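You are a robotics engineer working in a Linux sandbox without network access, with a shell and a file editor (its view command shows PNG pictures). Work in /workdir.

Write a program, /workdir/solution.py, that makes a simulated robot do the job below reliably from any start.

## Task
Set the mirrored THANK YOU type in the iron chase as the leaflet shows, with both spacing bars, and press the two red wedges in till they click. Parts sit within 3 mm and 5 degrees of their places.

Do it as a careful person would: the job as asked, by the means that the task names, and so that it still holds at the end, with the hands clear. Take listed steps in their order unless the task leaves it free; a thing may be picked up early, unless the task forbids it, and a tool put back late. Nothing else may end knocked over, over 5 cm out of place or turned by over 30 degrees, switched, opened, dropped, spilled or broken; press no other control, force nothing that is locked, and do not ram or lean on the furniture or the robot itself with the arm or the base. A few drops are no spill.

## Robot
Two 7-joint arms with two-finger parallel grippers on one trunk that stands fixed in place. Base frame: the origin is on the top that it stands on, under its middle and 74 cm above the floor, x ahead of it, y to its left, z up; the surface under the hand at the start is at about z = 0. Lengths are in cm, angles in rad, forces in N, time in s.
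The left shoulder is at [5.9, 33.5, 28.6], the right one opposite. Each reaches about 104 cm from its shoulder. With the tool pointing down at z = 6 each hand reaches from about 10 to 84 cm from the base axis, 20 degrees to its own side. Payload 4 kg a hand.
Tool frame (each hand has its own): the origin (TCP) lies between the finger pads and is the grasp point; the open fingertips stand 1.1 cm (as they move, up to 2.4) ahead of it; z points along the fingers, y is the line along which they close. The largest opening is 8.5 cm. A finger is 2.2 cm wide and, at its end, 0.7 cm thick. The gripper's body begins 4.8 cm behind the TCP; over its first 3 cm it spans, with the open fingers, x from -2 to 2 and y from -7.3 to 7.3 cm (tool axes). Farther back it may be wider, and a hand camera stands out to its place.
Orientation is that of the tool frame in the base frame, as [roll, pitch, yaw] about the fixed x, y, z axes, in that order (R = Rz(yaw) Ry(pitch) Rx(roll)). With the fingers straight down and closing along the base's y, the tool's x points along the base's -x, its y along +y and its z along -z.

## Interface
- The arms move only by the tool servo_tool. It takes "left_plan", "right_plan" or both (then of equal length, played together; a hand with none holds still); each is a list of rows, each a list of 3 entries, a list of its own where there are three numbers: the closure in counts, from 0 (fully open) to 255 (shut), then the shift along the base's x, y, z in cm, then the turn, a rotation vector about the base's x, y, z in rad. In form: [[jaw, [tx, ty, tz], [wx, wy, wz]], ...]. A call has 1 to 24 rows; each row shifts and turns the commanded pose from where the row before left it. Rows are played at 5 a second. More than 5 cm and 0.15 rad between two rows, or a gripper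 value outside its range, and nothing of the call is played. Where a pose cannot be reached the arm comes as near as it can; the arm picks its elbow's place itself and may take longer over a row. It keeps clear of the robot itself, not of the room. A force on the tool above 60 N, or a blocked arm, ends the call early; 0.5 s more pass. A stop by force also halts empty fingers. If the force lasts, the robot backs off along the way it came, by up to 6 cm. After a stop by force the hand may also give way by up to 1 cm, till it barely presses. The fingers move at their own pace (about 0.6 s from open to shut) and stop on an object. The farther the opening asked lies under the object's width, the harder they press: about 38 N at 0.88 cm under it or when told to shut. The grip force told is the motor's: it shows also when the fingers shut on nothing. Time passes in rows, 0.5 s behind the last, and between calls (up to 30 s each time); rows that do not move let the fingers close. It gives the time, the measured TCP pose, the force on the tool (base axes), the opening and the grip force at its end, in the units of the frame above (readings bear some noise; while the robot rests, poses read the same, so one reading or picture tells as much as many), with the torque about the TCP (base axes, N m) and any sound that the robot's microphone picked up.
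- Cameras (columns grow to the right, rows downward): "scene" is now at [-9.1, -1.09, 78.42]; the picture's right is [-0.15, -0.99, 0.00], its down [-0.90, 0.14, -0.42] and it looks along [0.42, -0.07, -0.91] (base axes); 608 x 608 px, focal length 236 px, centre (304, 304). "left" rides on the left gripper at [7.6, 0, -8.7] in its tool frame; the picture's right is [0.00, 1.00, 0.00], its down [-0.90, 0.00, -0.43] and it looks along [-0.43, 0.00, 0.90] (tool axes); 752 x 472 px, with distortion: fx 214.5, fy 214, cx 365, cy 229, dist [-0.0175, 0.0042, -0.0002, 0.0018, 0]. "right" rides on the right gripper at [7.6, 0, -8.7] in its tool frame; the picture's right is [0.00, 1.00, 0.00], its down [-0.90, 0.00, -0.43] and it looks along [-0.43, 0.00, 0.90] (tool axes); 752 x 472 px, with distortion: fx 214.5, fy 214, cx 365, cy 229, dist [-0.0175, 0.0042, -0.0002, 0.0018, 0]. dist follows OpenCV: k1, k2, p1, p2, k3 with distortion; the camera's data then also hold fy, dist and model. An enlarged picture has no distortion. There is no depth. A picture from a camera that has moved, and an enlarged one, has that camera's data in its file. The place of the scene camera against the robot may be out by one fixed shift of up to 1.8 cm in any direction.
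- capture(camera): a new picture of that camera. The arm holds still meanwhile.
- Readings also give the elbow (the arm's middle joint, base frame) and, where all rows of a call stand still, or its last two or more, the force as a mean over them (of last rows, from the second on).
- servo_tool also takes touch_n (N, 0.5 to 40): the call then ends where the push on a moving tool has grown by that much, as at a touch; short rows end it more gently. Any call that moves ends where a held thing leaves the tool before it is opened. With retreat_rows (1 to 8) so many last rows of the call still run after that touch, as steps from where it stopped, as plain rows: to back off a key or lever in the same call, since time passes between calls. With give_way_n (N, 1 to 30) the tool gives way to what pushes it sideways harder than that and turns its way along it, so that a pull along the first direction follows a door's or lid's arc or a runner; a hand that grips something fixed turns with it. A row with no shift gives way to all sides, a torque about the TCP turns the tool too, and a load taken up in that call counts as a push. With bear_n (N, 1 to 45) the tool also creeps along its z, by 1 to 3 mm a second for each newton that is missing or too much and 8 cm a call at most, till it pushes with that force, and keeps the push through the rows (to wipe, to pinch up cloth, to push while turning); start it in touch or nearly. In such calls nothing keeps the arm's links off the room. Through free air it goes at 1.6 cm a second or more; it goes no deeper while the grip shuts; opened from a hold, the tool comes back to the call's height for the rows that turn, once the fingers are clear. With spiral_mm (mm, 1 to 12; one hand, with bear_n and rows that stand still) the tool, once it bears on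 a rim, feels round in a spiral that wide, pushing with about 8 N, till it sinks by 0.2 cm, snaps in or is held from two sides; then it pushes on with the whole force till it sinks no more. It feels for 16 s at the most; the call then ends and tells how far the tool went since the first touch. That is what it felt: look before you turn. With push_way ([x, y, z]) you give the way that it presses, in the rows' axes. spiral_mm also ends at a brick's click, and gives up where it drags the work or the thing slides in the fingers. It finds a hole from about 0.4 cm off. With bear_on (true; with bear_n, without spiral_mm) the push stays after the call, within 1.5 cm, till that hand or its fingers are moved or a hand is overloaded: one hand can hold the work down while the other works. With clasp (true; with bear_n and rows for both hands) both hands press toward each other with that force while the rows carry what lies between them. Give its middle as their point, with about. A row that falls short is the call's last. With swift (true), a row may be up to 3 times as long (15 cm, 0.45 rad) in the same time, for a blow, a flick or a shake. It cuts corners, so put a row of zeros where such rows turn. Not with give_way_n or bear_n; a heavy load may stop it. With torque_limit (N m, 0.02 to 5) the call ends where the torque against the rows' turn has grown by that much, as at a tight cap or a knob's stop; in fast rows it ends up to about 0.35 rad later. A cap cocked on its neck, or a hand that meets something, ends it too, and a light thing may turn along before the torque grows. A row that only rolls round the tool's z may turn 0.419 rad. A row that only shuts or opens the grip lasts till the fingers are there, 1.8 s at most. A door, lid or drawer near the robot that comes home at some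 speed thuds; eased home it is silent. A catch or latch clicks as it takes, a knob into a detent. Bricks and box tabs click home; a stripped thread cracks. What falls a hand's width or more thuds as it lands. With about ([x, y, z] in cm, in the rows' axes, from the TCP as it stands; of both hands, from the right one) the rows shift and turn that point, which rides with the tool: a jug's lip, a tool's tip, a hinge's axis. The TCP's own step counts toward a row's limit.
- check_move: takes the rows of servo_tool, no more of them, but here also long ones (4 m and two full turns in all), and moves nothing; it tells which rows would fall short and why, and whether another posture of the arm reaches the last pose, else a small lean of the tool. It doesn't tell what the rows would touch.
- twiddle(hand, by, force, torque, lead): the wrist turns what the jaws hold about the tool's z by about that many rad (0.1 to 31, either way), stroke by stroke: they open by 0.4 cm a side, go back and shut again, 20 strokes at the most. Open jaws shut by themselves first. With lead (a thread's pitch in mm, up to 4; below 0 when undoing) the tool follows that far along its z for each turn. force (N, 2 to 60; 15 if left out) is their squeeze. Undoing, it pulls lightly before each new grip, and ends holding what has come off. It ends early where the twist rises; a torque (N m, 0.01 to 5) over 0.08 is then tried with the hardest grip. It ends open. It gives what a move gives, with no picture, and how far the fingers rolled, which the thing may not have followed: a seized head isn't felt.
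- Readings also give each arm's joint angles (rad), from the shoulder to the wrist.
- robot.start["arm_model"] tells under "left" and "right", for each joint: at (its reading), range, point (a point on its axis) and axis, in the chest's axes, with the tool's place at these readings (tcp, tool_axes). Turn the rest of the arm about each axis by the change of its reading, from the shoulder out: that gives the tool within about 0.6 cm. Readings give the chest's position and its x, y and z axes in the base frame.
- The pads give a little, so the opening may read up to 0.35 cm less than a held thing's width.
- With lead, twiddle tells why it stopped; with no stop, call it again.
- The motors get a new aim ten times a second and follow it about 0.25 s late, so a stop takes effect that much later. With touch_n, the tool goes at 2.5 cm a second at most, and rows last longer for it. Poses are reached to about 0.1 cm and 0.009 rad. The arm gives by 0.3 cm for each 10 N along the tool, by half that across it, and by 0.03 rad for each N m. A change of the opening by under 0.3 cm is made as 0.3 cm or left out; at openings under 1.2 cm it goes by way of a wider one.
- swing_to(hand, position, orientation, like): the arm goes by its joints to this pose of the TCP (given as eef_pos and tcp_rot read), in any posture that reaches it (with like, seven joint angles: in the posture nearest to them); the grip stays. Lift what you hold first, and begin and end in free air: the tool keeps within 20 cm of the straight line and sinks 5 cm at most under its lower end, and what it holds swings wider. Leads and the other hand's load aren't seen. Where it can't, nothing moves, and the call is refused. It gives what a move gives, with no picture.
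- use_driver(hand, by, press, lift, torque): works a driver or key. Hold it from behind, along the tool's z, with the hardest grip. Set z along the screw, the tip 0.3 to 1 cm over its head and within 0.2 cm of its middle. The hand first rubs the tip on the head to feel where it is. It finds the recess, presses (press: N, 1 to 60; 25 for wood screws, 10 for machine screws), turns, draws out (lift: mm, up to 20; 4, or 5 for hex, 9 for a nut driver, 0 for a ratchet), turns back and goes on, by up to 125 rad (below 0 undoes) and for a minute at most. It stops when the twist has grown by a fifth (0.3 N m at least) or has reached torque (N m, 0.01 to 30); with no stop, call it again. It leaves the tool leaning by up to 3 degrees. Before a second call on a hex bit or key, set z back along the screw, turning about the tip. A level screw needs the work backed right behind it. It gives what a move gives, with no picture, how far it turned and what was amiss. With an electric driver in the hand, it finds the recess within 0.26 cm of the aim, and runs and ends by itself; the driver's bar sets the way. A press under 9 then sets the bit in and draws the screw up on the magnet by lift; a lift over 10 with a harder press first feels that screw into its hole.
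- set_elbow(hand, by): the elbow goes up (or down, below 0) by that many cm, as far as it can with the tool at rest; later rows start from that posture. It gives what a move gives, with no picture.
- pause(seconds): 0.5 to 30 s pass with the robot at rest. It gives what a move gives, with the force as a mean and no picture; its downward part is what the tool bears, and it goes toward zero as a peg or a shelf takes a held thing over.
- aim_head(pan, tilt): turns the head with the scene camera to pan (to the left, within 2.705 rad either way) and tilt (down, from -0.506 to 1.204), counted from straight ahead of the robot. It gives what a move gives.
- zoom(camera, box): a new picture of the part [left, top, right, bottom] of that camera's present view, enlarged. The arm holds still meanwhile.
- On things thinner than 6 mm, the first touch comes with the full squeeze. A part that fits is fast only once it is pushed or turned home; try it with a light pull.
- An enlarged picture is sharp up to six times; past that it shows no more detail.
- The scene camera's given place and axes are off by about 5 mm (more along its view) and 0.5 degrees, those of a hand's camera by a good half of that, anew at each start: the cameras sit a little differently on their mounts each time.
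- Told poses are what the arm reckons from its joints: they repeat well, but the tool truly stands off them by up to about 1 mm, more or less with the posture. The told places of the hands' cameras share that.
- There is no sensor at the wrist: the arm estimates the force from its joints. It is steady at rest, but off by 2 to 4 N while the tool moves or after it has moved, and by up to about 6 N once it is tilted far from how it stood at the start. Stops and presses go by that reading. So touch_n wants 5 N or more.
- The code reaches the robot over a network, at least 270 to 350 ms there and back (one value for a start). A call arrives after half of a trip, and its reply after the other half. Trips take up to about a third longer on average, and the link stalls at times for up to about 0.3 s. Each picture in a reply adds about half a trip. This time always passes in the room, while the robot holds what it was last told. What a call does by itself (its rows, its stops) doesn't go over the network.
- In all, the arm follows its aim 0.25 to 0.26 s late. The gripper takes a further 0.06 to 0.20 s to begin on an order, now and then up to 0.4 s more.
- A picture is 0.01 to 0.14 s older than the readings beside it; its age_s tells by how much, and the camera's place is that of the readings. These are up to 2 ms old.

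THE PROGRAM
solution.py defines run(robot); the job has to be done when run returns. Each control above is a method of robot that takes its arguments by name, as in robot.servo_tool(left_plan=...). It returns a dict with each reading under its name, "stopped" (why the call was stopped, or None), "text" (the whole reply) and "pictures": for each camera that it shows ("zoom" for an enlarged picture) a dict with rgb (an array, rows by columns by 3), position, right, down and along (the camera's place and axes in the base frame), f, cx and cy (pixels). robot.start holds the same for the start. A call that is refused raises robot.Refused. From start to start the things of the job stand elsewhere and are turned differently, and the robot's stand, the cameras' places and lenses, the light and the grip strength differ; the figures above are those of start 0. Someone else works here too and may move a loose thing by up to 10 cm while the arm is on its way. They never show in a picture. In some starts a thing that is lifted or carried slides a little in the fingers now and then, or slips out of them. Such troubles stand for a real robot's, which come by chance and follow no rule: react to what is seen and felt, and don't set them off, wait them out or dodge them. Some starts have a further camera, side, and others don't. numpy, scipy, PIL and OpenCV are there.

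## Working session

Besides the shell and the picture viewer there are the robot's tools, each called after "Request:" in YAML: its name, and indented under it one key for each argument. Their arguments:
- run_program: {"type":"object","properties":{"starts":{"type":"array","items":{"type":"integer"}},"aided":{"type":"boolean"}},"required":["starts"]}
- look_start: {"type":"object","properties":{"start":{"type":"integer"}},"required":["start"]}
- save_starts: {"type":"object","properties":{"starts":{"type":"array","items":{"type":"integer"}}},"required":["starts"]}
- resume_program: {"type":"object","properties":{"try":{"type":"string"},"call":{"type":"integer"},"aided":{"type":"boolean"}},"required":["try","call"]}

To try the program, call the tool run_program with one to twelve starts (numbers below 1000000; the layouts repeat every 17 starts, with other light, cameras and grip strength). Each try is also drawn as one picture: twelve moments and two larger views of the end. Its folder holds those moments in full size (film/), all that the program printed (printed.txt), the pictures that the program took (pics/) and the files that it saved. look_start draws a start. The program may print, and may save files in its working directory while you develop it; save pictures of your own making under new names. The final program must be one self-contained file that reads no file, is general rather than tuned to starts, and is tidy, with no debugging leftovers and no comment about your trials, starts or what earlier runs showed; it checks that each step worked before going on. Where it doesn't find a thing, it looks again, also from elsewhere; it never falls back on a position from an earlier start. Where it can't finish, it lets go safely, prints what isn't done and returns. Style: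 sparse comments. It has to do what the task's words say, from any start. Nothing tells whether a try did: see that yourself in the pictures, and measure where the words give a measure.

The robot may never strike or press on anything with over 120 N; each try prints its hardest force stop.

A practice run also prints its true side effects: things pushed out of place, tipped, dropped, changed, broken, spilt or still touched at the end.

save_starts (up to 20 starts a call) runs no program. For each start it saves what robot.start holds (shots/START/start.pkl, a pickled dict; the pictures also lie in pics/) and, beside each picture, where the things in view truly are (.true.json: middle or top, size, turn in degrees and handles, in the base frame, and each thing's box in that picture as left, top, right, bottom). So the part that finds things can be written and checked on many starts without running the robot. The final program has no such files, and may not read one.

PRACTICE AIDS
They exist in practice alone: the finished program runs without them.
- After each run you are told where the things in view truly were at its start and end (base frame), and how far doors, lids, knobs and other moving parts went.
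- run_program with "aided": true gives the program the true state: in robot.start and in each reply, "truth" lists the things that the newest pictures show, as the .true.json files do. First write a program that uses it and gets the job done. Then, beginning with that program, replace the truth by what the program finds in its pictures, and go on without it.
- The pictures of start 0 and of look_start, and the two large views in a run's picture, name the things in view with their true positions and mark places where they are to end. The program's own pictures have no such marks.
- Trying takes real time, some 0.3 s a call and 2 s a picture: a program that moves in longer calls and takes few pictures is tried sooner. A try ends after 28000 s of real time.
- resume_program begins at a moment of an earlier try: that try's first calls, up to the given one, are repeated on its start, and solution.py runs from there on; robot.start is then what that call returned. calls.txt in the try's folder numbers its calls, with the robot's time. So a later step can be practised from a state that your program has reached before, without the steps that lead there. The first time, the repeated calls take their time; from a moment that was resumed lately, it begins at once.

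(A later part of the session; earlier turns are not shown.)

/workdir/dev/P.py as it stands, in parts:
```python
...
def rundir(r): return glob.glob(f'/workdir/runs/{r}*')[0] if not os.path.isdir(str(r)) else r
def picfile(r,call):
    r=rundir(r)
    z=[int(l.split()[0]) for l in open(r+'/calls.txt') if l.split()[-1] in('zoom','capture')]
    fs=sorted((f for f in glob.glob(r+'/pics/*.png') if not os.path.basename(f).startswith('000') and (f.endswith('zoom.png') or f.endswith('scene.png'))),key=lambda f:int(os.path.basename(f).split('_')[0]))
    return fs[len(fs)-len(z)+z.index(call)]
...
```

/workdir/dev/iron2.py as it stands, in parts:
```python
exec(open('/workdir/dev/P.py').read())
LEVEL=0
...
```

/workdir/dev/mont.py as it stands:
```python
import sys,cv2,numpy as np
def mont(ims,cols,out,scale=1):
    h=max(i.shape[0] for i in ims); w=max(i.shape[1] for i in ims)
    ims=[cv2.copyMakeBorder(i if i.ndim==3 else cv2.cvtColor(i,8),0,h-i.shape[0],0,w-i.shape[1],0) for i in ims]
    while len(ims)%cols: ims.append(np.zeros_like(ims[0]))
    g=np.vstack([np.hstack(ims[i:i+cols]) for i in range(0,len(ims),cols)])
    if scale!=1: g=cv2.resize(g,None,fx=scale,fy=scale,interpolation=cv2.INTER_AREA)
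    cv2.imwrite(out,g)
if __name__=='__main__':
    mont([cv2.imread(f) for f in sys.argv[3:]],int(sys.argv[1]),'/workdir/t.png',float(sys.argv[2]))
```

Request:
run_program:
  starts: [300,301,302,303,304,305,306,307,308,309,310,311]
  aided: false

```text
start 300: the program ran to its end; ended at 1092 s after 733 calls; force stops 0; side effects: none; picture: runs/040_start300/film.png
truly, at the start (base frame, cm): iron chase middle [32.8, 62.5, 0.9], turned -94.0 degrees; letter t block middle [18.6, 52.3, 1.2], turned -71.0 degrees; letter h block middle [55.2, 83.1, 1.2], turned 68.0 degrees; letter a block middle [33.9, 34.8, 1.2], turned 100.0 degrees; letter n block middle [13.7, 76.3, 1.2], turned -150.0 degrees; letter k block middle [12.5, 51.4, 1.2], turned -99.0 degrees; star block middle [48.6, 70.8, 1.2], turned 106.0 degrees; letter y block middle [47.8, 36.7, 1.2], turned 143.0 degrees; letter o block middle [29.5, 83.7, 1.2], turned -49.0 degrees; letter u block middle [27.6, 40.8, 1.2], turned -120.0 degrees; heart block middle [24.5, 48.9, 1.2], turned -95.0 degrees; spacing bar middle [12.8, 83.2, 0.7], turned 172.0 degrees; spacing bar middle [31.7, 77.1, 0.7], turned -8.0 degrees; red wedge middle [18.2, 45.1, 1.1], turned 36.0 degrees; red wedge middle [33.8, 41.3, 1.1], turned 163.0 degrees; stamp handle middle [42.0, 10.0, 3.8], turned 90.0 degrees
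truly, at the end (base frame, cm): iron chase middle [32.8, 62.5, 0.9], turned -94.0 degrees; letter t block middle [37.1, 56.9, 2.0], turned -94.0 degrees; letter h block middle [37.2, 59.4, 2.0], turned 86.0 degrees; letter a block middle [37.4, 62.1, 2.0], turned -94.0 degrees; letter n block middle [37.6, 64.9, 2.0], turned -94.0 degrees; letter k block middle [37.8, 67.4, 2.0], turned -94.0 degrees; star block middle [32.1, 57.3, 2.0], turned -94.0 degrees; letter y block middle [32.3, 60.0, 2.0], turned -94.0 degrees; letter o block middle [32.4, 62.7, 2.0], turned -94.0 degrees; letter u block middle [32.6, 65.2, 2.0], turned -94.0 degrees; heart block middle [32.8, 67.7, 2.0], turned -94.0 degrees; spacing bar middle [34.9, 62.3, 1.5], turned 86.0 degrees; spacing bar middle [29.9, 62.7, 1.5], turned 86.0 degrees; red wedge middle [18.6, 60.0, 1.2], turned -93.0 degrees; red wedge middle [28.0, 66.3, 1.9], turned 86.0 degrees; label feeder middle [43.1, -60.5, 3.8], turned -90.0 degrees
Trying again: the bar is not where it was.
Trying again: stopped in row 11 (left hand): the held thing left the tool; the commanded pose is now the measured one.
Trying again: stopped in row 2 (left hand): the held thing left the tool; the commanded pose is now the measured one.
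Trying again: the wedge has moved.
Trying again: the wedge is not where it was.
Trying again: the wedge is not in its place.
Trying again: the wedge is not where it was.
Trying again: the wedge has moved.
Trying again: the wedge has moved.
Trying again: the wedge is not where it was.
Trying again: the wedge does not go in.
Trying again: the wedge is not where it was.
Trying again: the wedge is not where it was.
Trying again: the wedge is not where it was.
Trying again: the wedge is not where it was.
Trying again: the wedge has moved.
Stopped: the wedge has moved.
Not set: wedge.

start 301: the program ran to its end; ended at 802 s after 496 calls; force stops 0; side effects: none; picture: runs/040_start301/film.png
truly, at the start (base frame, cm): iron chase middle [34.0, -3.2, 0.9], turned -95.0 degrees; letter t block middle [20.4, 0.0, 1.2], turned -30.0 degrees; letter h block middle [18.7, 14.4, 1.2], turned -146.0 degrees; letter a block middle [16.4, -11.1, 1.2], turned -59.0 degrees; letter n block middle [10.5, 17.3, 1.2], turned 76.0 degrees; letter k block middle [20.1, 29.3, 1.2], turned 109.0 degrees; star block middle [32.5, -17.3, 1.2], turned -9.0 degrees; letter y block middle [47.3, -10.0, 1.2], turned -124.0 degrees; letter o block middle [31.7, 14.1, 1.2], turned -55.0 degrees; letter u block middle [26.3, -18.5, 1.2], turned 60.0 degrees; heart block middle [42.2, 16.1, 1.2], turned 153.0 degrees; spacing bar middle [25.8, 21.2, 0.7], turned -100.0 degrees; spacing bar middle [46.5, 27.7, 0.7], turned -55.0 degrees; red wedge middle [19.6, -29.6, 1.1], turned 9.0 degrees; red wedge middle [19.6, -19.2, 1.1], turned 11.0 degrees; leaflet middle [62.6, -3.5, 13.3], turned -91.0 degrees
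truly, at the end (base frame, cm): iron chase middle [34.0, -3.1, 0.9], turned -95.0 degrees; letter t block middle [38.1, -8.8, 2.0], turned -95.0 degrees; letter h block middle [38.3, -6.3, 2.0], turned -95.0 degrees; letter a block middle [38.5, -3.6, 2.0], turned -95.0 degrees; letter n block middle [38.8, -0.9, 2.0], turned 85.0 degrees; letter k block middle [39.0, 1.7, 2.0], turned -95.0 degrees; star block middle [33.1, -8.3, 2.0], turned -95.0 degrees; letter y block middle [33.3, -5.7, 2.0], turned -95.0 degrees; letter o block middle [33.6, -3.0, 2.0], turned -95.0 degrees; letter u block middle [33.8, -0.4, 2.0], turned -95.0 degrees; heart block middle [34.1, 2.1, 2.0], turned -95.0 degrees; spacing bar middle [36.1, -3.4, 1.5], turned -95.0 degrees; spacing bar middle [31.1, -2.9, 1.5], turned -95.0 degrees; red wedge middle [28.6, -6.2, 1.9], turned -95.0 degrees; red wedge middle [29.3, 0.8, 1.9], turned -95.0 degrees; stamp handle middle [42.0, -50.0, 3.8], turned 90.0 degrees
Trying again: there is no clear way.
Trying again: there is no clear way.
The type is set and both wedges have clicked.

start 302: the program ran to its end; ended at 742 s after 482 calls; force stops 0; side effects: none; picture: runs/040_start302/film.png
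truly, at the start (base frame, cm): iron chase middle [33.5, 3.2, 0.9], turned -97.0 degrees; letter t block middle [47.3, -11.4, 1.2], turned -156.0 degrees; letter h block middle [49.7, 10.1, 1.2], turned 133.0 degrees; letter a block middle [41.7, -11.8, 1.2], turned 24.0 degrees; letter n block middle [22.5, 16.9, 1.2], turned -22.0 degrees; letter k block middle [38.1, 21.0, 1.2], turned -15.0 degrees; star block middle [20.2, 8.6, 1.2], turned 161.0 degrees; letter y block middle [29.0, -11.6, 1.2], turned 47.0 degrees; letter o block middle [25.4, 28.1, 1.2], turned 34.0 degrees; letter u block middle [41.7, -21.9, 1.2], turned 9.0 degrees; heart block middle [20.0, -11.3, 1.2], turned -144.0 degrees; spacing bar middle [34.1, 38.5, 0.7], turned -166.0 degrees; spacing bar middle [45.7, 20.5, 0.7], turned -96.0 degrees; red wedge middle [51.4, -19.5, 1.1], turned -23.0 degrees; red wedge middle [35.6, -16.4, 1.1], turned -133.0 degrees; stamp handle middle [48.0, -29.0, 3.8], turned 90.0 degrees
truly, at the end (base frame, cm): iron chase middle [33.5, 3.3, 0.9], turned -97.0 degrees; letter t block middle [37.4, -2.6, 2.0], turned -97.0 degrees; letter h block middle [37.7, -0.1, 2.0], turned 83.0 degrees; letter a block middle [38.0, 2.6, 2.0], turned -97.0 degrees; letter n block middle [38.4, 5.4, 2.0], turned -97.0 degrees; letter k block middle [38.7, 7.9, 2.0], turned -97.0 degrees; star block middle [32.4, -1.8, 2.0], turned -97.0 degrees; letter y block middle [32.7, 0.8, 2.0], turned -97.0 degrees; letter o block middle [33.1, 3.5, 2.0], turned 83.0 degrees; letter u block middle [33.4, 6.0, 2.0], turned -97.0 degrees; heart block middle [33.7, 8.5, 2.0], turned -97.0 degrees; spacing bar middle [30.6, 3.6, 1.5], turned 83.0 degrees; spacing bar middle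 [35.5, 2.9, 1.5], turned -97.0 degrees; red wedge middle [28.0, 0.4, 1.9], turned 83.0 degrees; red wedge middle [28.9, 7.4, 1.9], turned -98.0 degrees; leaflet middle [63.4, -54.5, 13.3], turned -90.0 degrees
The type is set and both wedges have clicked.

start 303: the program ran to its end; ended at 739 s after 478 calls; force stops 0; side effects: none; picture: runs/040_start303/film.png
truly, at the start (base frame, cm): iron chase middle [28.2, 45.5, 0.9], turned -90.0 degrees; letter t block middle [26.3, 22.4, 1.2], turned -104.0 degrees; letter h block middle [30.1, 68.7, 1.2], turned 38.0 degrees; letter a block middle [15.1, 33.0, 1.2], turned -147.0 degrees; letter n block middle [18.2, 80.1, 1.2], turned 136.0 degrees; letter k block middle [36.9, 80.0, 1.2], turned -20.0 degrees; star block middle [32.0, 62.6, 1.2], turned -172.0 degrees; letter y block middle [37.0, 64.8, 1.2], turned 148.0 degrees; letter o block middle [10.0, 49.0, 1.2], turned 42.0 degrees; letter u block middle [40.8, 45.6, 1.2], turned 144.0 degrees; heart block middle [14.1, 58.7, 1.2], turned -15.0 degrees; spacing bar middle [46.5, 71.1, 0.7], turned 145.0 degrees; spacing bar middle [19.3, 67.3, 0.7], turned -151.0 degrees; red wedge middle [16.4, 40.4, 1.1], turned 134.0 degrees; red wedge middle [42.4, 63.0, 1.1], turned -80.0 degrees; stamp handle middle [37.0, 5.5, 3.8], turned 90.0 degrees
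truly, at the end (base frame, cm): iron chase middle [28.2, 45.5, 0.9], turned -90.0 degrees; letter t block middle [32.8, 40.2, 2.0], turned -90.0 degrees; letter h block middle [32.8, 42.7, 2.0], turned 90.0 degrees; letter a block middle [32.8, 45.4, 2.0], turned -90.0 degrees; letter n block middle [32.8, 48.2, 2.0], turned 90.0 degrees; letter k block middle [32.8, 50.8, 2.0], turned -90.0 degrees; star block middle [27.8, 40.3, 2.0], turned -90.0 degrees; letter y block middle [27.8, 43.0, 2.0], turned -90.0 degrees; letter o block middle [27.8, 45.7, 2.0], turned 90.0 degrees; letter u block middle [27.8, 48.2, 2.0], turned -90.0 degrees; heart block middle [27.8, 50.7, 2.0], turned -90.0 degrees; spacing bar middle [25.3, 45.5, 1.5], turned 90.0 degrees; spacing bar middle [30.3, 45.5, 1.5], turned -90.0 degrees; red wedge middle [23.1, 42.0, 1.9], turned 90.0 degrees; red wedge middle [23.1, 49.0, 1.9], turned 91.0 degrees; label feeder middle [38.1, -70.5, 3.8], turned -90.0 degrees
Trying again: there is no clear way.
Trying again: the chase is out of reach.
The type is set and both wedges have clicked.

start 304: the program ran to its end; ended at 773 s after 490 calls; force stops 0; side effects: none; picture: runs/040_start304/film.png
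truly, at the start (base frame, cm): iron chase middle [29.6, -1.5, 0.9], turned -97.0 degrees; letter t block middle [22.5, -27.4, 1.2], turned -101.0 degrees; letter h block middle [42.1, -9.1, 1.2], turned -172.0 degrees; letter a block middle [13.7, -14.0, 1.2], turned -150.0 degrees; letter n block middle [16.3, 11.3, 1.2], turned -72.0 degrees; letter k block middle [41.0, 21.9, 1.2], turned -105.0 degrees; star block middle [43.2, 6.2, 1.2], turned 47.0 degrees; letter y block middle [22.6, 13.9, 1.2], turned -87.0 degrees; letter o block middle [35.3, 30.3, 1.2], turned 79.0 degrees; letter u block middle [39.7, -16.7, 1.2], turned -176.0 degrees; heart block middle [16.7, -1.0, 1.2], turned 82.0 degrees; spacing bar middle [24.1, 28.1, 0.7], turned -153.0 degrees; spacing bar middle [38.1, 14.4, 0.7], turned -25.0 degrees; red wedge middle [20.4, -20.9, 1.1], turned -68.0 degrees; red wedge middle [26.7, -16.2, 1.1], turned 157.0 degrees; stamp handle middle [43.0, -34.0, 3.8], turned 90.0 degrees
truly, at the end (base frame, cm): iron chase middle [29.6, -1.5, 0.9], turned -97.0 degrees; letter t block middle [33.6, -7.3, 2.0], turned -97.0 degrees; letter h block middle [33.9, -4.8, 2.0], turned -97.0 degrees; letter a block middle [34.2, -2.1, 2.0], turned -97.0 degrees; letter n block middle [34.5, 0.6, 2.0], turned -97.0 degrees; letter k block middle [34.8, 3.2, 2.0], turned -97.0 degrees; star block middle [28.6, -6.6, 2.0], turned -97.0 degrees; letter y block middle [28.9, -4.0, 2.0], turned -97.0 degrees; letter o block middle [29.2, -1.3, 2.0], turned -97.0 degrees; letter u block middle [29.5, 1.2, 2.0], turned -97.0 degrees; heart block middle [29.8, 3.7, 2.0], turned -97.0 degrees; spacing bar middle [26.7, -1.2, 1.5], turned -97.0 degrees; spacing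 bar middle [31.7, -1.8, 1.5], turned -97.0 degrees; red wedge middle [24.2, -4.4, 1.9], turned -97.0 degrees; red wedge middle [25.0, 2.6, 1.9], turned 83.0 degrees; leaflet middle [58.4, -59.5, 13.3], turned -90.0 degrees
The type is set and both wedges have clicked.

start 305: the program ran to its end; ended at 847 s after 545 calls; force stops 0; side effects: none; picture: runs/040_start305/film.png
truly, at the start (base frame, cm): iron chase middle [19.1, -6.6, 0.9], turned -9.0 degrees; letter t block middle [28.6, -22.7, 1.2], turned -46.0 degrees; letter h block middle [39.3, -15.3, 1.2], turned -123.0 degrees; letter a block middle [49.5, -16.9, 1.2], turned 136.0 degrees; letter n block middle [13.5, 26.2, 1.2], turned -40.0 degrees; letter k block middle [39.9, 6.6, 1.2], turned 104.0 degrees; star block middle [32.7, 20.8, 1.2], turned -40.0 degrees; letter y block middle [23.0, -27.2, 1.2], turned -9.0 degrees; letter o block middle [46.1, 30.4, 1.2], turned 64.0 degrees; letter u block middle [20.7, -21.3, 1.2], turned 0.0 degrees; heart block middle [32.0, 6.9, 1.2], turned -173.0 degrees; spacing bar middle [38.8, 22.4, 0.7], turned 96.0 degrees; spacing bar middle [48.1, 12.2, 0.7], turned 112.0 degrees; red wedge middle [39.4, -5.3, 1.1], turned -118.0 degrees; red wedge middle [45.7, -3.5, 1.1], turned -58.0 degrees; stamp handle middle [48.0, -39.0, 3.8], turned 90.0 degrees
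truly, at the end (base frame, cm): iron chase middle [19.1, -6.6, 0.9], turned -9.0 degrees; letter t block middle [25.1, -2.9, 2.0], turned -9.0 degrees; letter h block middle [22.6, -2.5, 2.0], turned 171.0 degrees; letter a block middle [19.9, -2.1, 2.0], turned -9.0 degrees; letter n block middle [17.2, -1.6, 2.0], turned -9.0 degrees; letter k block middle [14.6, -1.2, 2.0], turned -9.0 degrees; star block middle [24.1, -7.8, 2.0], turned -9.0 degrees; letter y block middle [21.6, -7.4, 2.0], turned -9.0 degrees; letter o block middle [18.9, -7.0, 2.0], turned -9.0 degrees; letter u block middle [16.4, -6.6, 2.0], turned -9.0 degrees; heart block middle [13.9, -6.2, 2.0], turned -9.0 degrees; spacing bar middle [19.4, -4.5, 1.5], turned 171.0 degrees; spacing bar middle [18.6, -9.5, 1.5], turned 171.0 degrees; red wedge middle [14.8, -11.0, 1.9], turned -9.0 degrees; red wedge middle [21.7, -12.2, 1.9], turned -10.0 degrees; stamp handle middle [42.0, -50.0, 3.8], turned 90.0 degrees
Trying again: the grip missed the H.
Trying again: stopped in row 8 (right hand): the held thing left the tool; the commanded pose is now the measured one.
Trying again: stopped in row 9 (left hand): the held thing left the tool; the commanded pose is now the measured one.
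The type is set and both wedges have clicked.

start 306: the program ran to its end; ended at 827 s after 513 calls; force stops 0; side effects: none; picture: runs/040_start306/film.png
truly, at the start (base frame, cm): iron chase middle [33.9, -4.0, 0.9], turned 180.0 degrees; letter t block middle [13.8, -3.9, 1.2], turned 67.0 degrees; letter h block middle [23.3, 11.8, 1.2], turned -14.0 degrees; letter a block middle [16.3, -20.6, 1.2], turned -99.0 degrees; letter n block middle [33.0, 16.2, 1.2], turned -32.0 degrees; letter k block middle [21.4, 24.6, 1.2], turned -148.0 degrees; star block middle [27.2, 20.4, 1.2], turned -167.0 degrees; letter y block middle [21.0, -15.4, 1.2], turned -172.0 degrees; letter o block middle [17.9, 30.4, 1.2], turned 47.0 degrees; letter u block middle [45.8, -30.0, 1.2], turned -119.0 degrees; heart block middle [38.2, -21.0, 1.2], turned -176.0 degrees; spacing bar middle [41.1, 16.7, 0.7], turned -88.0 degrees; spacing bar middle [47.2, 17.4, 0.7], turned -100.0 degrees; red wedge middle [29.7, -29.1, 1.1], turned 3.0 degrees; red wedge middle [46.8, -2.6, 1.1], turned -40.0 degrees; leaflet middle [62.6, 9.0, 13.3], turned -88.0 degrees
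truly, at the end (base frame, cm): iron chase middle [33.9, -4.0, 0.9], turned 180.0 degrees; letter t block middle [28.7, -8.6, 2.0], turned 180.0 degrees; letter h block middle [31.2, -8.6, 2.0], turned 0.0 degrees; letter a block middle [33.9, -8.6, 2.0], turned 180.0 degrees; letter n block middle [36.6, -8.6, 2.0], turned 0.0 degrees; letter k block middle [39.2, -8.6, 2.0], turned 180.0 degrees; star block middle [28.8, -3.6, 2.0], turned 180.0 degrees; letter y block middle [31.4, -3.6, 2.0], turned 180.0 degrees; letter o block middle [34.1, -3.6, 2.0], turned 0.0 degrees; letter u block middle [36.6, -3.6, 2.0], turned 180.0 degrees; heart block middle [39.1, -3.6, 2.0], turned 180.0 degrees; spacing bar middle [33.9, -6.1, 1.5], turned 0.0 degrees; spacing bar middle [34.0, -1.1, 1.5], turned 0.0 degrees; red wedge middle [30.4, 1.0, 1.9], turned 0.0 degrees; red wedge middle [37.4, 1.0, 1.9], turned 0.0 degrees; stamp handle middle [42.0, -50.0, 3.8], turned 90.0 degrees
Trying again: the N is not where it was.
Trying again: there is no clear way.
Trying again: there is no clear way.
The type is set and both wedges have clicked.

start 307: the program ran to its end; ended at 662 s after 443 calls; force stops 0; side effects: none; picture: runs/040_start307/film.png
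truly, at the start (base frame, cm): iron chase middle [31.5, -2.8, 0.9], turned -92.0 degrees; letter t block middle [15.2, -24.8, 1.2], turned -26.0 degrees; letter h block middle [14.0, 7.9, 1.2], turned -7.0 degrees; letter a block middle [41.5, -16.8, 1.2], turned -57.0 degrees; letter n block middle [31.9, 9.3, 1.2], turned 88.0 degrees; letter k block middle [39.7, 24.8, 1.2], turned -18.0 degrees; star block middle [30.4, 26.7, 1.2], turned -89.0 degrees; letter y block middle [39.0, -23.8, 1.2], turned 179.0 degrees; letter o block middle [40.6, 15.7, 1.2], turned 81.0 degrees; letter u block middle [28.2, -16.2, 1.2], turned -85.0 degrees; heart block middle [13.5, -5.4, 1.2], turned 18.0 degrees; spacing bar middle [29.5, 17.0, 0.7], turned -149.0 degrees; spacing bar middle [47.5, -4.6, 0.7], turned 57.0 degrees; red wedge middle [32.3, -28.6, 1.1], turned -26.0 degrees; red wedge middle [46.5, -25.4, 1.1], turned 19.0 degrees; stamp handle middle [48.0, -39.0, 3.8], turned 90.0 degrees
truly, at the end (base frame, cm): iron chase middle [31.5, -2.8, 0.9], turned -92.0 degrees; letter t block middle [35.9, -8.2, 2.0], turned -92.0 degrees; letter h block middle [36.0, -5.7, 2.0], turned -92.0 degrees; letter a block middle [36.1, -3.0, 2.0], turned -92.0 degrees; letter n block middle [36.2, -0.2, 2.0], turned 88.0 degrees; letter k block middle [36.3, 2.3, 2.0], turned -92.0 degrees; star block middle [30.9, -7.9, 2.0], turned -92.0 degrees; letter y block middle [31.0, -5.3, 2.0], turned -92.0 degrees; letter o block middle [31.1, -2.6, 2.0], turned 88.0 degrees; letter u block middle [31.2, 0.0, 2.0], turned -92.0 degrees; heart block middle [31.3, 2.5, 2.0], turned -92.0 degrees; spacing bar middle [33.6, -2.8, 1.5], turned 88.0 degrees; spacing bar middle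 [28.6, -2.6, 1.5], turned 88.0 degrees; red wedge middle [26.6, 1.0, 1.9], turned -92.0 degrees; red wedge middle [26.3, -6.0, 1.9], turned 88.0 degrees; stamp handle middle [42.0, -50.0, 3.8], turned 90.0 degrees
The type is set and both wedges have clicked.

start 308: the program ran to its end; ended at 729 s after 480 calls; force stops 0; side effects: none; picture: runs/040_start308/film.png
truly, at the start (base frame, cm): iron chase middle [33.1, 53.3, 0.9], turned -92.0 degrees; letter t block middle [37.5, 36.0, 1.2], turned 174.0 degrees; letter h block middle [6.3, 78.6, 1.2], turned 12.0 degrees; letter a block middle [34.1, 67.3, 1.2], turned 113.0 degrees; letter n block middle [30.1, 73.5, 1.2], turned 133.0 degrees; letter k block middle [40.9, 70.5, 1.2], turned 84.0 degrees; star block middle [23.7, 74.0, 1.2], turned 175.0 degrees; letter y block middle [19.1, 35.0, 1.2], turned 1.0 degrees; letter o block middle [39.5, 75.7, 1.2], turned -104.0 degrees; letter u block middle [43.7, 37.7, 1.2], turned 150.0 degrees; heart block middle [14.5, 48.5, 1.2], turned 142.0 degrees; spacing bar middle [28.5, 83.7, 0.7], turned -18.0 degrees; spacing bar middle [46.7, 58.9, 0.7], turned -115.0 degrees; red wedge middle [45.4, 26.8, 1.1], turned -153.0 degrees; red wedge middle [29.7, 35.8, 1.1], turned 0.0 degrees; stamp handle middle [42.0, 10.0, 3.8], turned 90.0 degrees
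truly, at the end (base frame, cm): iron chase middle [33.1, 53.3, 0.9], turned -92.0 degrees; letter t block middle [37.5, 47.8, 2.0], turned -92.0 degrees; letter h block middle [37.6, 50.3, 2.0], turned 88.0 degrees; letter a block middle [37.7, 53.0, 2.0], turned -92.0 degrees; letter n block middle [37.8, 55.8, 2.0], turned 88.0 degrees; letter k block middle [37.9, 58.4, 2.0], turned -92.0 degrees; star block middle [32.5, 48.1, 2.0], turned -92.0 degrees; letter y block middle [32.6, 50.7, 2.0], turned -92.0 degrees; letter o block middle [32.7, 53.4, 2.0], turned -92.0 degrees; letter u block middle [32.8, 56.0, 2.0], turned -92.0 degrees; heart block middle [32.9, 58.5, 2.0], turned -92.0 degrees; spacing bar middle [35.2, 53.2, 1.5], turned 88.0 degrees; spacing bar middle [30.2, 53.4, 1.5], turned -92.0 degrees; red wedge middle [27.9, 50.0, 1.9], turned 88.0 degrees; red wedge middle [28.2, 57.0, 1.9], turned -93.0 degrees; label feeder middle [43.1, -60.5, 3.8], turned -90.0 degrees
The type is set and both wedges have clicked.

start 309: the program ran to its end; ended at 693 s after 441 calls; force stops 0; side effects: none; picture: runs/040_start309/film.png
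truly, at the start (base frame, cm): iron chase middle [31.1, 56.4, 0.9], turned -90.0 degrees; letter t block middle [34.2, 28.3, 1.2], turned 113.0 degrees; letter h block middle [36.7, 43.7, 1.2], turned -14.0 degrees; letter a block middle [41.2, 33.9, 1.2], turned 166.0 degrees; letter n block middle [39.9, 74.3, 1.2], turned -46.0 degrees; letter k block middle [31.4, 81.3, 1.2], turned 159.0 degrees; star block middle [16.1, 71.9, 1.2], turned -9.0 degrees; letter y block middle [16.4, 54.4, 1.2], turned -102.0 degrees; letter o block middle [38.5, 84.0, 1.2], turned 48.0 degrees; letter u block middle [16.3, 64.0, 1.2], turned -54.0 degrees; heart block middle [26.8, 75.0, 1.2], turned -74.0 degrees; spacing bar middle [52.7, 82.5, 0.7], turned -12.0 degrees; spacing bar middle [43.7, 50.0, 0.7], turned -93.0 degrees; red wedge middle [43.7, 63.8, 1.1], turned 77.0 degrees; red wedge middle [24.8, 37.5, 1.1], turned -163.0 degrees; stamp handle middle [42.0, 10.0, 3.8], turned 90.0 degrees
truly, at the end (base frame, cm): iron chase middle [31.1, 56.4, 0.9], turned -90.0 degrees; letter t block middle [35.7, 51.0, 2.0], turned -90.0 degrees; letter h block middle [35.7, 53.5, 2.0], turned 90.0 degrees; letter a block middle [35.7, 56.2, 2.0], turned -90.0 degrees; letter n block middle [35.7, 59.1, 2.0], turned -90.0 degrees; letter k block middle [35.7, 61.6, 2.0], turned -90.0 degrees; star block middle [30.7, 51.2, 2.0], turned -90.0 degrees; letter y block middle [30.7, 53.8, 2.0], turned -90.0 degrees; letter o block middle [30.7, 56.5, 2.0], turned 90.0 degrees; letter u block middle [30.7, 59.1, 2.0], turned -90.0 degrees; heart block middle [30.7, 61.6, 2.0], turned -90.0 degrees; spacing bar middle [28.2, 56.4, 1.5], turned 90.0 degrees; spacing bar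 middle [33.2, 56.3, 1.5], turned -90.0 degrees; red wedge middle [26.1, 59.9, 1.9], turned 90.0 degrees; red wedge middle [26.1, 52.9, 1.9], turned -90.0 degrees; label feeder middle [43.1, -60.5, 3.8], turned -90.0 degrees
Trying again: the grip missed the star.
The type is set and both wedges have clicked.

start 310: the program ran to its end; ended at 876 s after 538 calls; force stops 0; side effects: none; picture: runs/040_start310/film.png
truly, at the start (base frame, cm): iron chase middle [33.2, -4.5, 0.9], turned -90.0 degrees; letter t block middle [31.6, 9.8, 1.2], turned -120.0 degrees; letter h block middle [28.9, 28.7, 1.2], turned -170.0 degrees; letter a block middle [11.7, -20.6, 1.2], turned 134.0 degrees; letter n block middle [47.8, -12.3, 1.2], turned -162.0 degrees; letter k block middle [20.1, 17.8, 1.2], turned -1.0 degrees; star block middle [22.0, 8.6, 1.2], turned 136.0 degrees; letter y block middle [42.8, -21.8, 1.2], turned -42.0 degrees; letter o block middle [44.0, 9.7, 1.2], turned 33.0 degrees; letter u block middle [16.1, -5.9, 1.2], turned 133.0 degrees; heart block middle [15.2, -11.5, 1.2], turned 71.0 degrees; spacing bar middle [12.2, 4.8, 0.7], turned -91.0 degrees; spacing bar middle [43.3, 17.2, 0.7], turned 158.0 degrees; red wedge middle [48.3, 1.4, 1.1], turned 61.0 degrees; red wedge middle [31.5, -19.2, 1.1], turned -172.0 degrees; stamp handle middle [48.0, -39.0, 3.8], turned 90.0 degrees
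truly, at the end (base frame, cm): iron chase middle [33.2, -4.5, 0.9], turned -90.0 degrees; letter t block middle [37.8, -9.8, 2.0], turned -90.0 degrees; letter h block middle [37.8, -7.3, 2.0], turned -90.0 degrees; letter a block middle [37.8, -4.5, 2.0], turned -90.0 degrees; letter n block middle [37.8, -1.8, 2.0], turned -90.0 degrees; letter k block middle [37.8, 0.8, 2.0], turned -90.0 degrees; star block middle [32.8, -9.7, 2.0], turned -90.0 degrees; letter y block middle [32.8, -7.0, 2.0], turned -90.0 degrees; letter o block middle [32.8, -4.3, 2.0], turned 90.0 degrees; letter u block middle [32.8, -1.8, 2.0], turned -90.0 degrees; heart block middle [32.8, 0.7, 2.0], turned -90.0 degrees; spacing bar middle [30.3, -4.5, 1.5], turned -90.0 degrees; spacing bar middle [35.3, -4.5, 1.5], turned 90.0 degrees; red wedge middle [28.2, -8.0, 1.9], turned -90.0 degrees; red wedge middle [28.2, -1.0, 1.9], turned 90.0 degrees; stamp handle middle [42.0, -50.0, 3.8], turned 90.0 degrees
Trying again: the chase is not where it was.
Trying again: the chase is not where it was.
The type is set and both wedges have clicked.

start 311: the program ran to its end; ended at 774 s after 484 calls; force stops 0; side effects: none; picture: runs/040_start311/film.png
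truly, at the start (base frame, cm): iron chase middle [16.4, -18.2, 0.9], turned 88.0 degrees; letter t block middle [40.8, -30.8, 1.2], turned 62.0 degrees; letter h block middle [41.6, -5.9, 1.2], turned 165.0 degrees; letter a block middle [32.7, -17.4, 1.2], turned 175.0 degrees; letter n block middle [24.8, 2.1, 1.2], turned -8.0 degrees; letter k block middle [14.1, 13.7, 1.2], turned 69.0 degrees; star block middle [46.9, 3.4, 1.2], turned 134.0 degrees; letter y block middle [24.9, -5.7, 1.2], turned 115.0 degrees; letter o block middle [40.0, 5.1, 1.2], turned -131.0 degrees; letter u block middle [44.6, -18.0, 1.2], turned 133.0 degrees; heart block middle [27.8, 29.8, 1.2], turned -147.0 degrees; spacing bar middle [29.1, 15.0, 0.7], turned -152.0 degrees; spacing bar middle [44.9, 19.2, 0.7], turned 69.0 degrees; red wedge middle [23.2, -31.5, 1.1], turned -118.0 degrees; red wedge middle [39.0, -22.1, 1.1], turned 142.0 degrees; stamp handle middle [42.0, -39.0, 3.8], turned 90.0 degrees
truly, at the end (base frame, cm): iron chase middle [16.4, -18.2, 0.9], turned 88.0 degrees; letter t block middle [11.9, -12.8, 2.0], turned 88.0 degrees; letter h block middle [11.8, -15.3, 2.0], turned 88.0 degrees; letter a block middle [11.8, -18.0, 2.0], turned 88.0 degrees; letter n block middle [11.7, -20.8, 2.0], turned -92.0 degrees; letter k block middle [11.6, -23.4, 2.0], turned 88.0 degrees; star block middle [16.9, -13.0, 2.0], turned 88.0 degrees; letter y block middle [16.8, -15.7, 2.0], turned 88.0 degrees; letter o block middle [16.7, -18.4, 2.0], turned -92.0 degrees; letter u block middle [16.7, -20.9, 2.0], turned 88.0 degrees; heart block middle [16.6, -23.4, 2.0], turned 88.0 degrees; spacing bar middle [14.3, -18.2, 1.5], turned 88.0 degrees; spacing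 bar middle [19.3, -18.3, 1.5], turned -92.0 degrees; red wedge middle [21.5, -14.8, 1.9], turned -92.0 degrees; red wedge middle [21.3, -21.8, 1.9], turned 88.0 degrees; stamp handle middle [42.0, -50.0, 3.8], turned 90.0 degrees
Trying again: the H is not where it was.
The type is set and both wedges have clicked.
```

View /workdir/runs/040_start300/film.png

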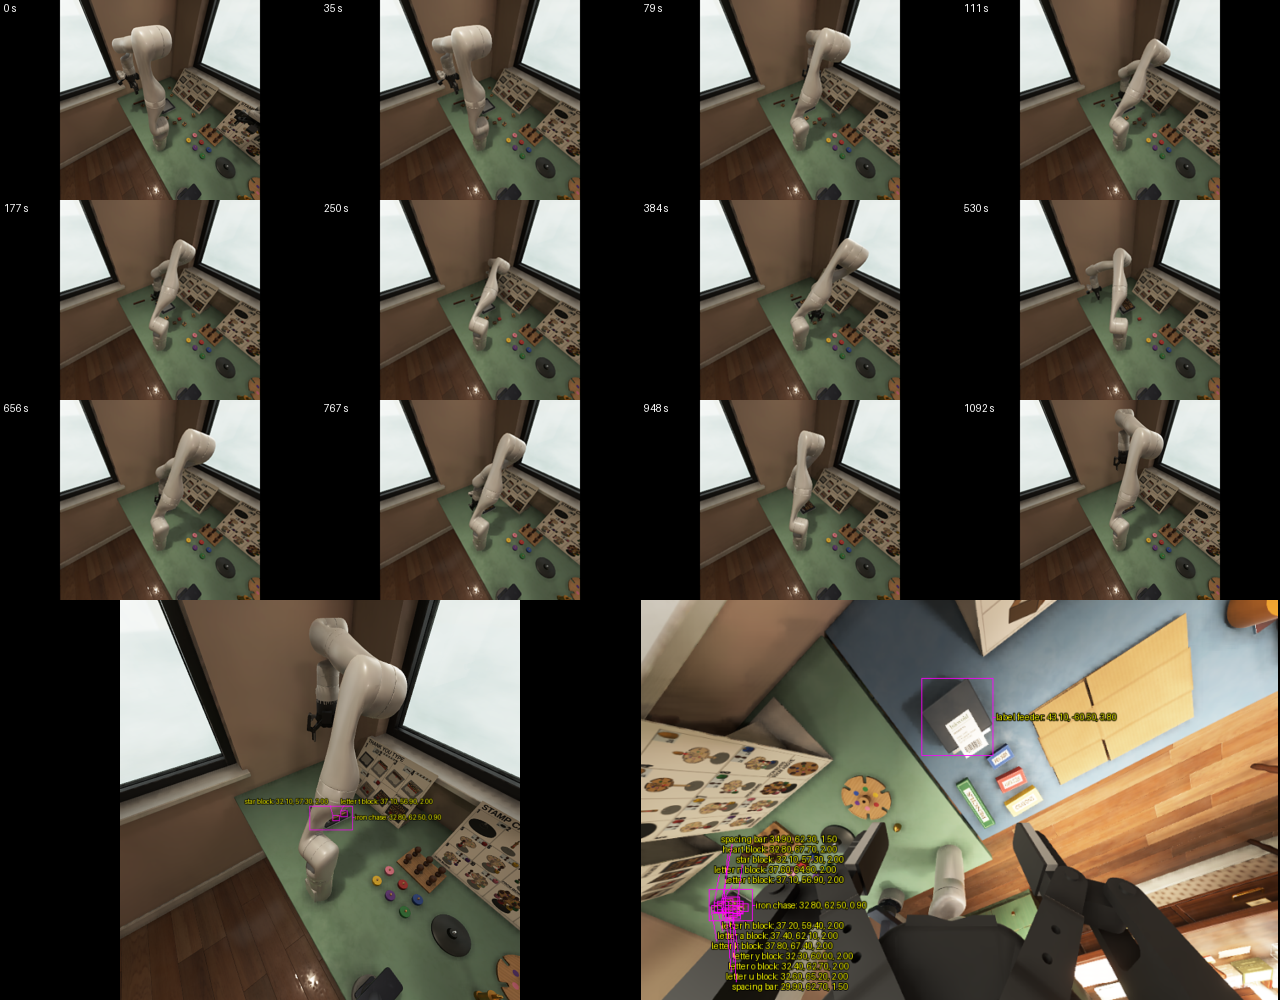

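```bash
cd /workdir; cp solution.py final_v2.py; sed -n '440,735p' runs/040_start300/calls.txt | awk '{printf "%s ", $0; if (NR%6==0) print ""}' | cut -c1-230; ls runs/040_start300/pics | wc -l; ls runs/040_start300/pics | tail -130 | tr '\n' ' '
```

```text
440 668.7 s servo_tool 441 671.2 s servo_tool 442 673.0 s servo_tool 443 673.4 s check_move 444 676.1 s servo_tool 445 678.6 s set_elbow 
446 678.9 s zoom 447 679.5 s zoom 448 680.7 s servo_tool 449 683.3 s servo_tool 450 684.9 s servo_tool 451 685.3 s check_move 
452 686.1 s servo_tool 453 687.1 s servo_tool 454 688.1 s servo_tool 455 688.5 s check_move 456 690.7 s servo_tool 457 692.5 s servo_tool 
458 692.8 s zoom 459 693.3 s zoom 460 695.0 s check_move 461 697.7 s servo_tool 462 699.3 s servo_tool 463 701.5 s set_elbow 
464 701.8 s zoom 465 703.9 s servo_tool 466 705.0 s servo_tool 467 705.3 s check_move 468 707.7 s servo_tool 469 709.0 s pause 
470 711.9 s set_elbow 471 713.5 s servo_tool 472 713.8 s zoom 473 714.2 s zoom 474 715.8 s check_move 475 718.6 s servo_tool 
476 720.2 s servo_tool 477 721.6 s set_elbow 478 721.9 s zoom 479 724.0 s servo_tool 480 726.2 s servo_tool 481 727.4 s servo_tool 
482 727.7 s check_move 483 729.9 s servo_tool 484 732.1 s servo_tool 485 733.8 s set_elbow 486 735.4 s servo_tool 487 735.7 s zoom 
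488 738.8 s servo_tool 489 740.4 s servo_tool 490 742.5 s servo_tool 491 742.9 s check_move 492 745.1 s servo_tool 493 747.5 s servo_tool 
494 749.3 s set_elbow 495 750.8 s servo_tool 496 752.1 s pause 497 752.5 s zoom 498 754.2 s servo_tool 499 755.2 s servo_tool 
500 755.5 s check_move 501 757.7 s servo_tool 502 759.8 s servo_tool 503 760.1 s zoom 504 760.6 s zoom 505 761.4 s zoom 
506 762.4 s check_move 507 765.2 s servo_tool 508 767.0 s set_elbow 509 767.3 s zoom 510 769.4 s servo_tool 511 771.6 s servo_tool 
512 772.8 s servo_tool 513 773.2 s check_move 514 775.6 s servo_tool 515 777.4 s set_elbow 516 779.8 s servo_tool 517 781.4 s set_elbow 
518 782.8 s servo_tool 519 783.1 s zoom 520 783.6 s zoom 521 784.9 s servo_tool 522 787.7 s servo_tool 523 789.2 s servo_tool 
524 791.8 s servo_tool 525 792.1 s zoom 526 793.8 s servo_tool 527 795.8 s servo_tool 528 796.1 s check_move 529 798.3 s servo_tool 
530 801.1 s servo_tool 531 802.9 s set_elbow 532 804.4 s servo_tool 533 805.4 s servo_tool 534 809.1 s servo_tool 535 811.0 s servo_tool 
536 812.4 s servo_tool 537 812.7 s zoom 538 813.3 s check_move 539 814.7 s servo_tool 540 816.2 s servo_tool 541 817.2 s servo_tool 
542 821.1 s servo_tool 543 822.9 s servo_tool 544 824.2 s pause 545 825.8 s servo_tool 546 826.2 s zoom 547 826.7 s check_move 
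548 829.3 s servo_tool 549 829.6 s zoom 550 830.1 s check_move 551 833.2 s servo_tool 552 833.5 s zoom 553 834.0 s check_move 
554 836.3 s servo_tool 555 839.1 s servo_tool 556 840.9 s set_elbow 557 841.2 s zoom 558 842.4 s servo_tool 559 843.5 s servo_tool 
560 843.8 s check_move 561 846.2 s servo_tool 562 847.5 s pause 563 849.1 s servo_tool 564 849.4 s zoom 565 850.0 s zoom 
566 851.6 s check_move 567 854.6 s servo_tool 568 856.5 s set_elbow 569 856.8 s zoom 570 858.9 s servo_tool 571 860.0 s servo_tool 
572 860.3 s check_move 573 863.4 s servo_tool 574 865.3 s set_elbow 575 865.6 s zoom 576 866.1 s zoom 577 867.7 s check_move 
578 870.9 s servo_tool 579 872.2 s pause 580 872.6 s zoom 581 874.9 s servo_tool 582 875.9 s servo_tool 583 876.3 s check_move 
584 879.1 s servo_tool 585 879.4 s zoom 586 879.8 s zoom 587 881.8 s check_move 588 884.4 s servo_tool 589 886.2 s servo_tool 
590 887.6 s set_elbow 591 887.9 s zoom 592 890.0 s servo_tool 593 891.0 s servo_tool 594 891.4 s check_move 595 893.6 s servo_tool 
596 894.9 s pause 597 896.7 s servo_tool 598 898.1 s set_elbow 599 898.4 s zoom 600 898.9 s zoom 601 900.7 s check_move 
602 903.3 s servo_tool 603 905.1 s servo_tool 604 905.4 s zoom 605 907.5 s servo_tool 606 908.5 s servo_tool 607 908.8 s check_move 
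608 911.0 s servo_tool 609 912.8 s servo_tool 610 913.1 s zoom 611 913.6 s zoom 612 915.3 s check_move 613 917.9 s servo_tool 
614 919.5 s set_elbow 615 921.9 s servo_tool 616 923.6 s set_elbow 617 926.0 s servo_tool 618 927.5 s set_elbow 619 927.8 s zoom 
620 929.7 s servo_tool 621 931.9 s servo_tool 622 933.3 s servo_tool 623 933.7 s check_move 624 935.9 s servo_tool 625 937.6 s set_elbow 
626 939.8 s servo_tool 627 941.5 s set_elbow 628 943.5 s servo_tool 629 945.3 s set_elbow 630 948.2 s servo_tool 631 949.6 s set_elbow 
632 949.9 s zoom 633 950.5 s zoom 634 951.7 s servo_tool 635 953.9 s servo_tool 636 955.7 s servo_tool 637 956.1 s check_move 
638 957.5 s servo_tool 639 958.8 s pause 640 959.1 s zoom 641 959.6 s zoom 642 960.7 s servo_tool 643 962.0 s pause 
644 964.4 s servo_tool 645 966.2 s servo_tool 646 966.6 s check_move 647 968.0 s servo_tool 648 969.3 s pause 649 969.6 s zoom 
650 970.0 s zoom 651 971.2 s servo_tool 652 972.5 s pause 653 974.9 s servo_tool 654 976.7 s servo_tool 655 977.1 s check_move 
656 979.3 s servo_tool 657 980.6 s pause 658 980.9 s zoom 659 984.0 s servo_tool 660 985.2 s servo_tool 661 987.2 s servo_tool 
662 988.1 s check_move 663 990.1 s servo_tool 664 991.4 s pause 665 991.7 s zoom 666 993.5 s servo_tool 667 994.4 s servo_tool 
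668 994.8 s check_move 669 997.1 s servo_tool 670 999.3 s servo_tool 671 1001.0 s set_elbow 672 1001.2 s zoom 673 1001.7 s zoom 
674 1002.5 s zoom 675 1004.0 s check_move 676 1007.0 s servo_tool 677 1007.3 s zoom 678 1009.3 s servo_tool 679 1010.3 s servo_tool 
680 1010.7 s check_move 681 1013.1 s servo_tool 682 1013.4 s zoom 683 1013.9 s zoom 684 1014.8 s zoom 685 1016.3 s check_move 
686 1019.0 s servo_tool 687 1021.3 s servo_tool 688 1022.7 s set_elbow 689 1023.0 s zoom 690 1025.6 s servo_tool 691 1026.6 s servo_tool 
692 1027.0 s check_move 693 1029.2 s servo_tool 694 1031.4 s servo_tool 695 1033.0 s set_elbow 696 1033.3 s zoom 697 1033.8 s zoom 
698 1034.6 s zoom 699 1036.2 s check_move 700 1039.0 s servo_tool 701 1040.4 s set_elbow 702 1040.7 s zoom 703 1042.7 s servo_tool 
704 1043.7 s servo_tool 705 1044.0 s check_move 706 1046.4 s servo_tool 707 1047.8 s pause 708 1049.5 s set_elbow 709 1049.8 s zoom 
710 1050.3 s zoom 711 1051.1 s zoom 712 1052.6 s check_move 713 1055.8 s servo_tool 714 1057.3 s set_elbow 715 1057.7 s check_move 
716 1061.6 s servo_tool 717 1064.2 s servo_tool 718 1069.2 s servo_tool 719 1070.5 s pause 720 1070.9 s zoom 721 1073.5 s servo_tool 
722 1074.5 s servo_tool 723 1075.8 s pause 724 1076.2 s check_move 725 1077.6 s servo_tool 726 1078.9 s pause 727 1079.3 s zoom 
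728 1079.8 s zoom 729 1080.5 s zoom 730 1081.6 s check_move 731 1085.6 s servo_tool 732 1088.2 s servo_tool 733 1091.4 s servo_tool 
358
489_zoom.json 489_zoom.png 496_zoom.json 496_zoom.png 497_zoom.json 497_zoom.png 509_zoom.json 509_zoom.png 510_zoom.json 510_zoom.png 515_zoom.json 515_zoom.png 523_zoom.json 523_zoom.png 524_zoom.json 524_zoom.png 529_zoom.json 529_zoom.png 539_zoom.json 539_zoom.png 549_zoom.json 549_zoom.png 555_zoom.json 555_zoom.png 556_zoom.json 556_zoom.png 557_zoom.json 557_zoom.png 562_zoom.json 562_zoom.png 572_zoom.json 572_zoom.png 573_zoom.json 573_zoom.png 578_zoom.json 578_zoom.png 591_zoom.json 591_zoom.png 600_zoom.json 600_zoom.png 603_zoom.json 603_zoom.png 606_zoom.json 606_zoom.png 611_zoom.json 611_zoom.png 618_zoom.json 618_zoom.png 619_zoom.json 619_zoom.png 624_zoom.json 624_zoom.png 630_zoom.json 630_zoom.png 631_zoom.json 631_zoom.png 635_zoom.json 635_zoom.png 640_zoom.json 640_zoom.png 641_zoom.json 641_zoom.png 646_zoom.json 646_zoom.png 654_zoom.json 654_zoom.png 655_zoom.json 655_zoom.png 660_zoom.json 660_zoom.png 666_zoom.json 666_zoom.png 667_zoom.json 667_zoom.png 675_zoom.json 675_zoom.png 689_zoom.json 689_zoom.png 690_zoom.json 690_zoom.png 697_zoom.json 697_zoom.png 698_zoom.json 698_zoom.png 706_zoom.json 706_zoom.png 707_zoom.json 707_zoom.png 715_zoom.json 715_zoom.png 722_zoom.json 722_zoom.png 730_zoom.json 730_zoom.png 731_zoom.json 731_zoom.png 732_zoom.json 732_zoom.png 735_zoom.json 735_zoom.png 740_zoom.json 740_zoom.png 741_zoom.json 741_zoom.png 742_zoom.json 742_zoom.png 747_zoom.json 747_zoom.png 754_zoom.json 754_zoom.png 755_zoom.json 755_zoom.png 756_zoom.json 756_zoom.png 760_zoom.json 760_zoom.png 767_zoom.json 767_zoom.png 768_zoom.json 768_zoom.png 769_zoom.json 769_zoom.png 779_zoom.json 779_zoom.png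 786_zoom.json 786_zoom.png 787_zoom.json 787_zoom.png 788_zoom.json 788_zoom.png 
```

```bash
cd /workdir; cat > dev/m300.py <<'E'
exec(open('/workdir/dev/P.py').read())
r=rundir(sys.argv[1]); lo,hi=int(sys.argv[2]),int(sys.argv[3])
z=[int(l.split()[0]) for l in open(r+'/calls.txt') if l.split()[-1]=='zoom' and lo<=int(l.split()[0])<=hi]
ims=[]
for c in z:
    im=cv2.resize(cv2.imread(picfile(r,c)),(376,236),interpolation=cv2.INTER_AREA); cv2.putText(im,str(c),(4,20),0,.7,(0,255,255),2); ims.append(im)
while len(ims)%5: ims.append(ims[0]*0)
cv2.imwrite(sys.argv[4],np.vstack([np.hstack(ims[k:k+5]) for k in range(0,len(ims),5)]))
print(z)
E
python3 dev/m300.py 040_start300 425 570 t.png; python3 dev/m300.py 040_start300 571 733 t2.png
```

```text
[432, 433, 434, 439, 446, 447, 458, 459, 464, 472, 473, 478, 487, 497, 503, 504, 505, 509, 519, 520, 525, 537, 546, 549, 552, 557, 564, 565, 569]
[575, 576, 580, 585, 586, 591, 599, 600, 604, 610, 611, 619, 632, 633, 640, 641, 649, 650, 658, 665, 672, 673, 674, 677, 682, 683, 684, 689, 696, 697, 698, 702, 709, 710, 711, 720, 727, 728, 729]
```

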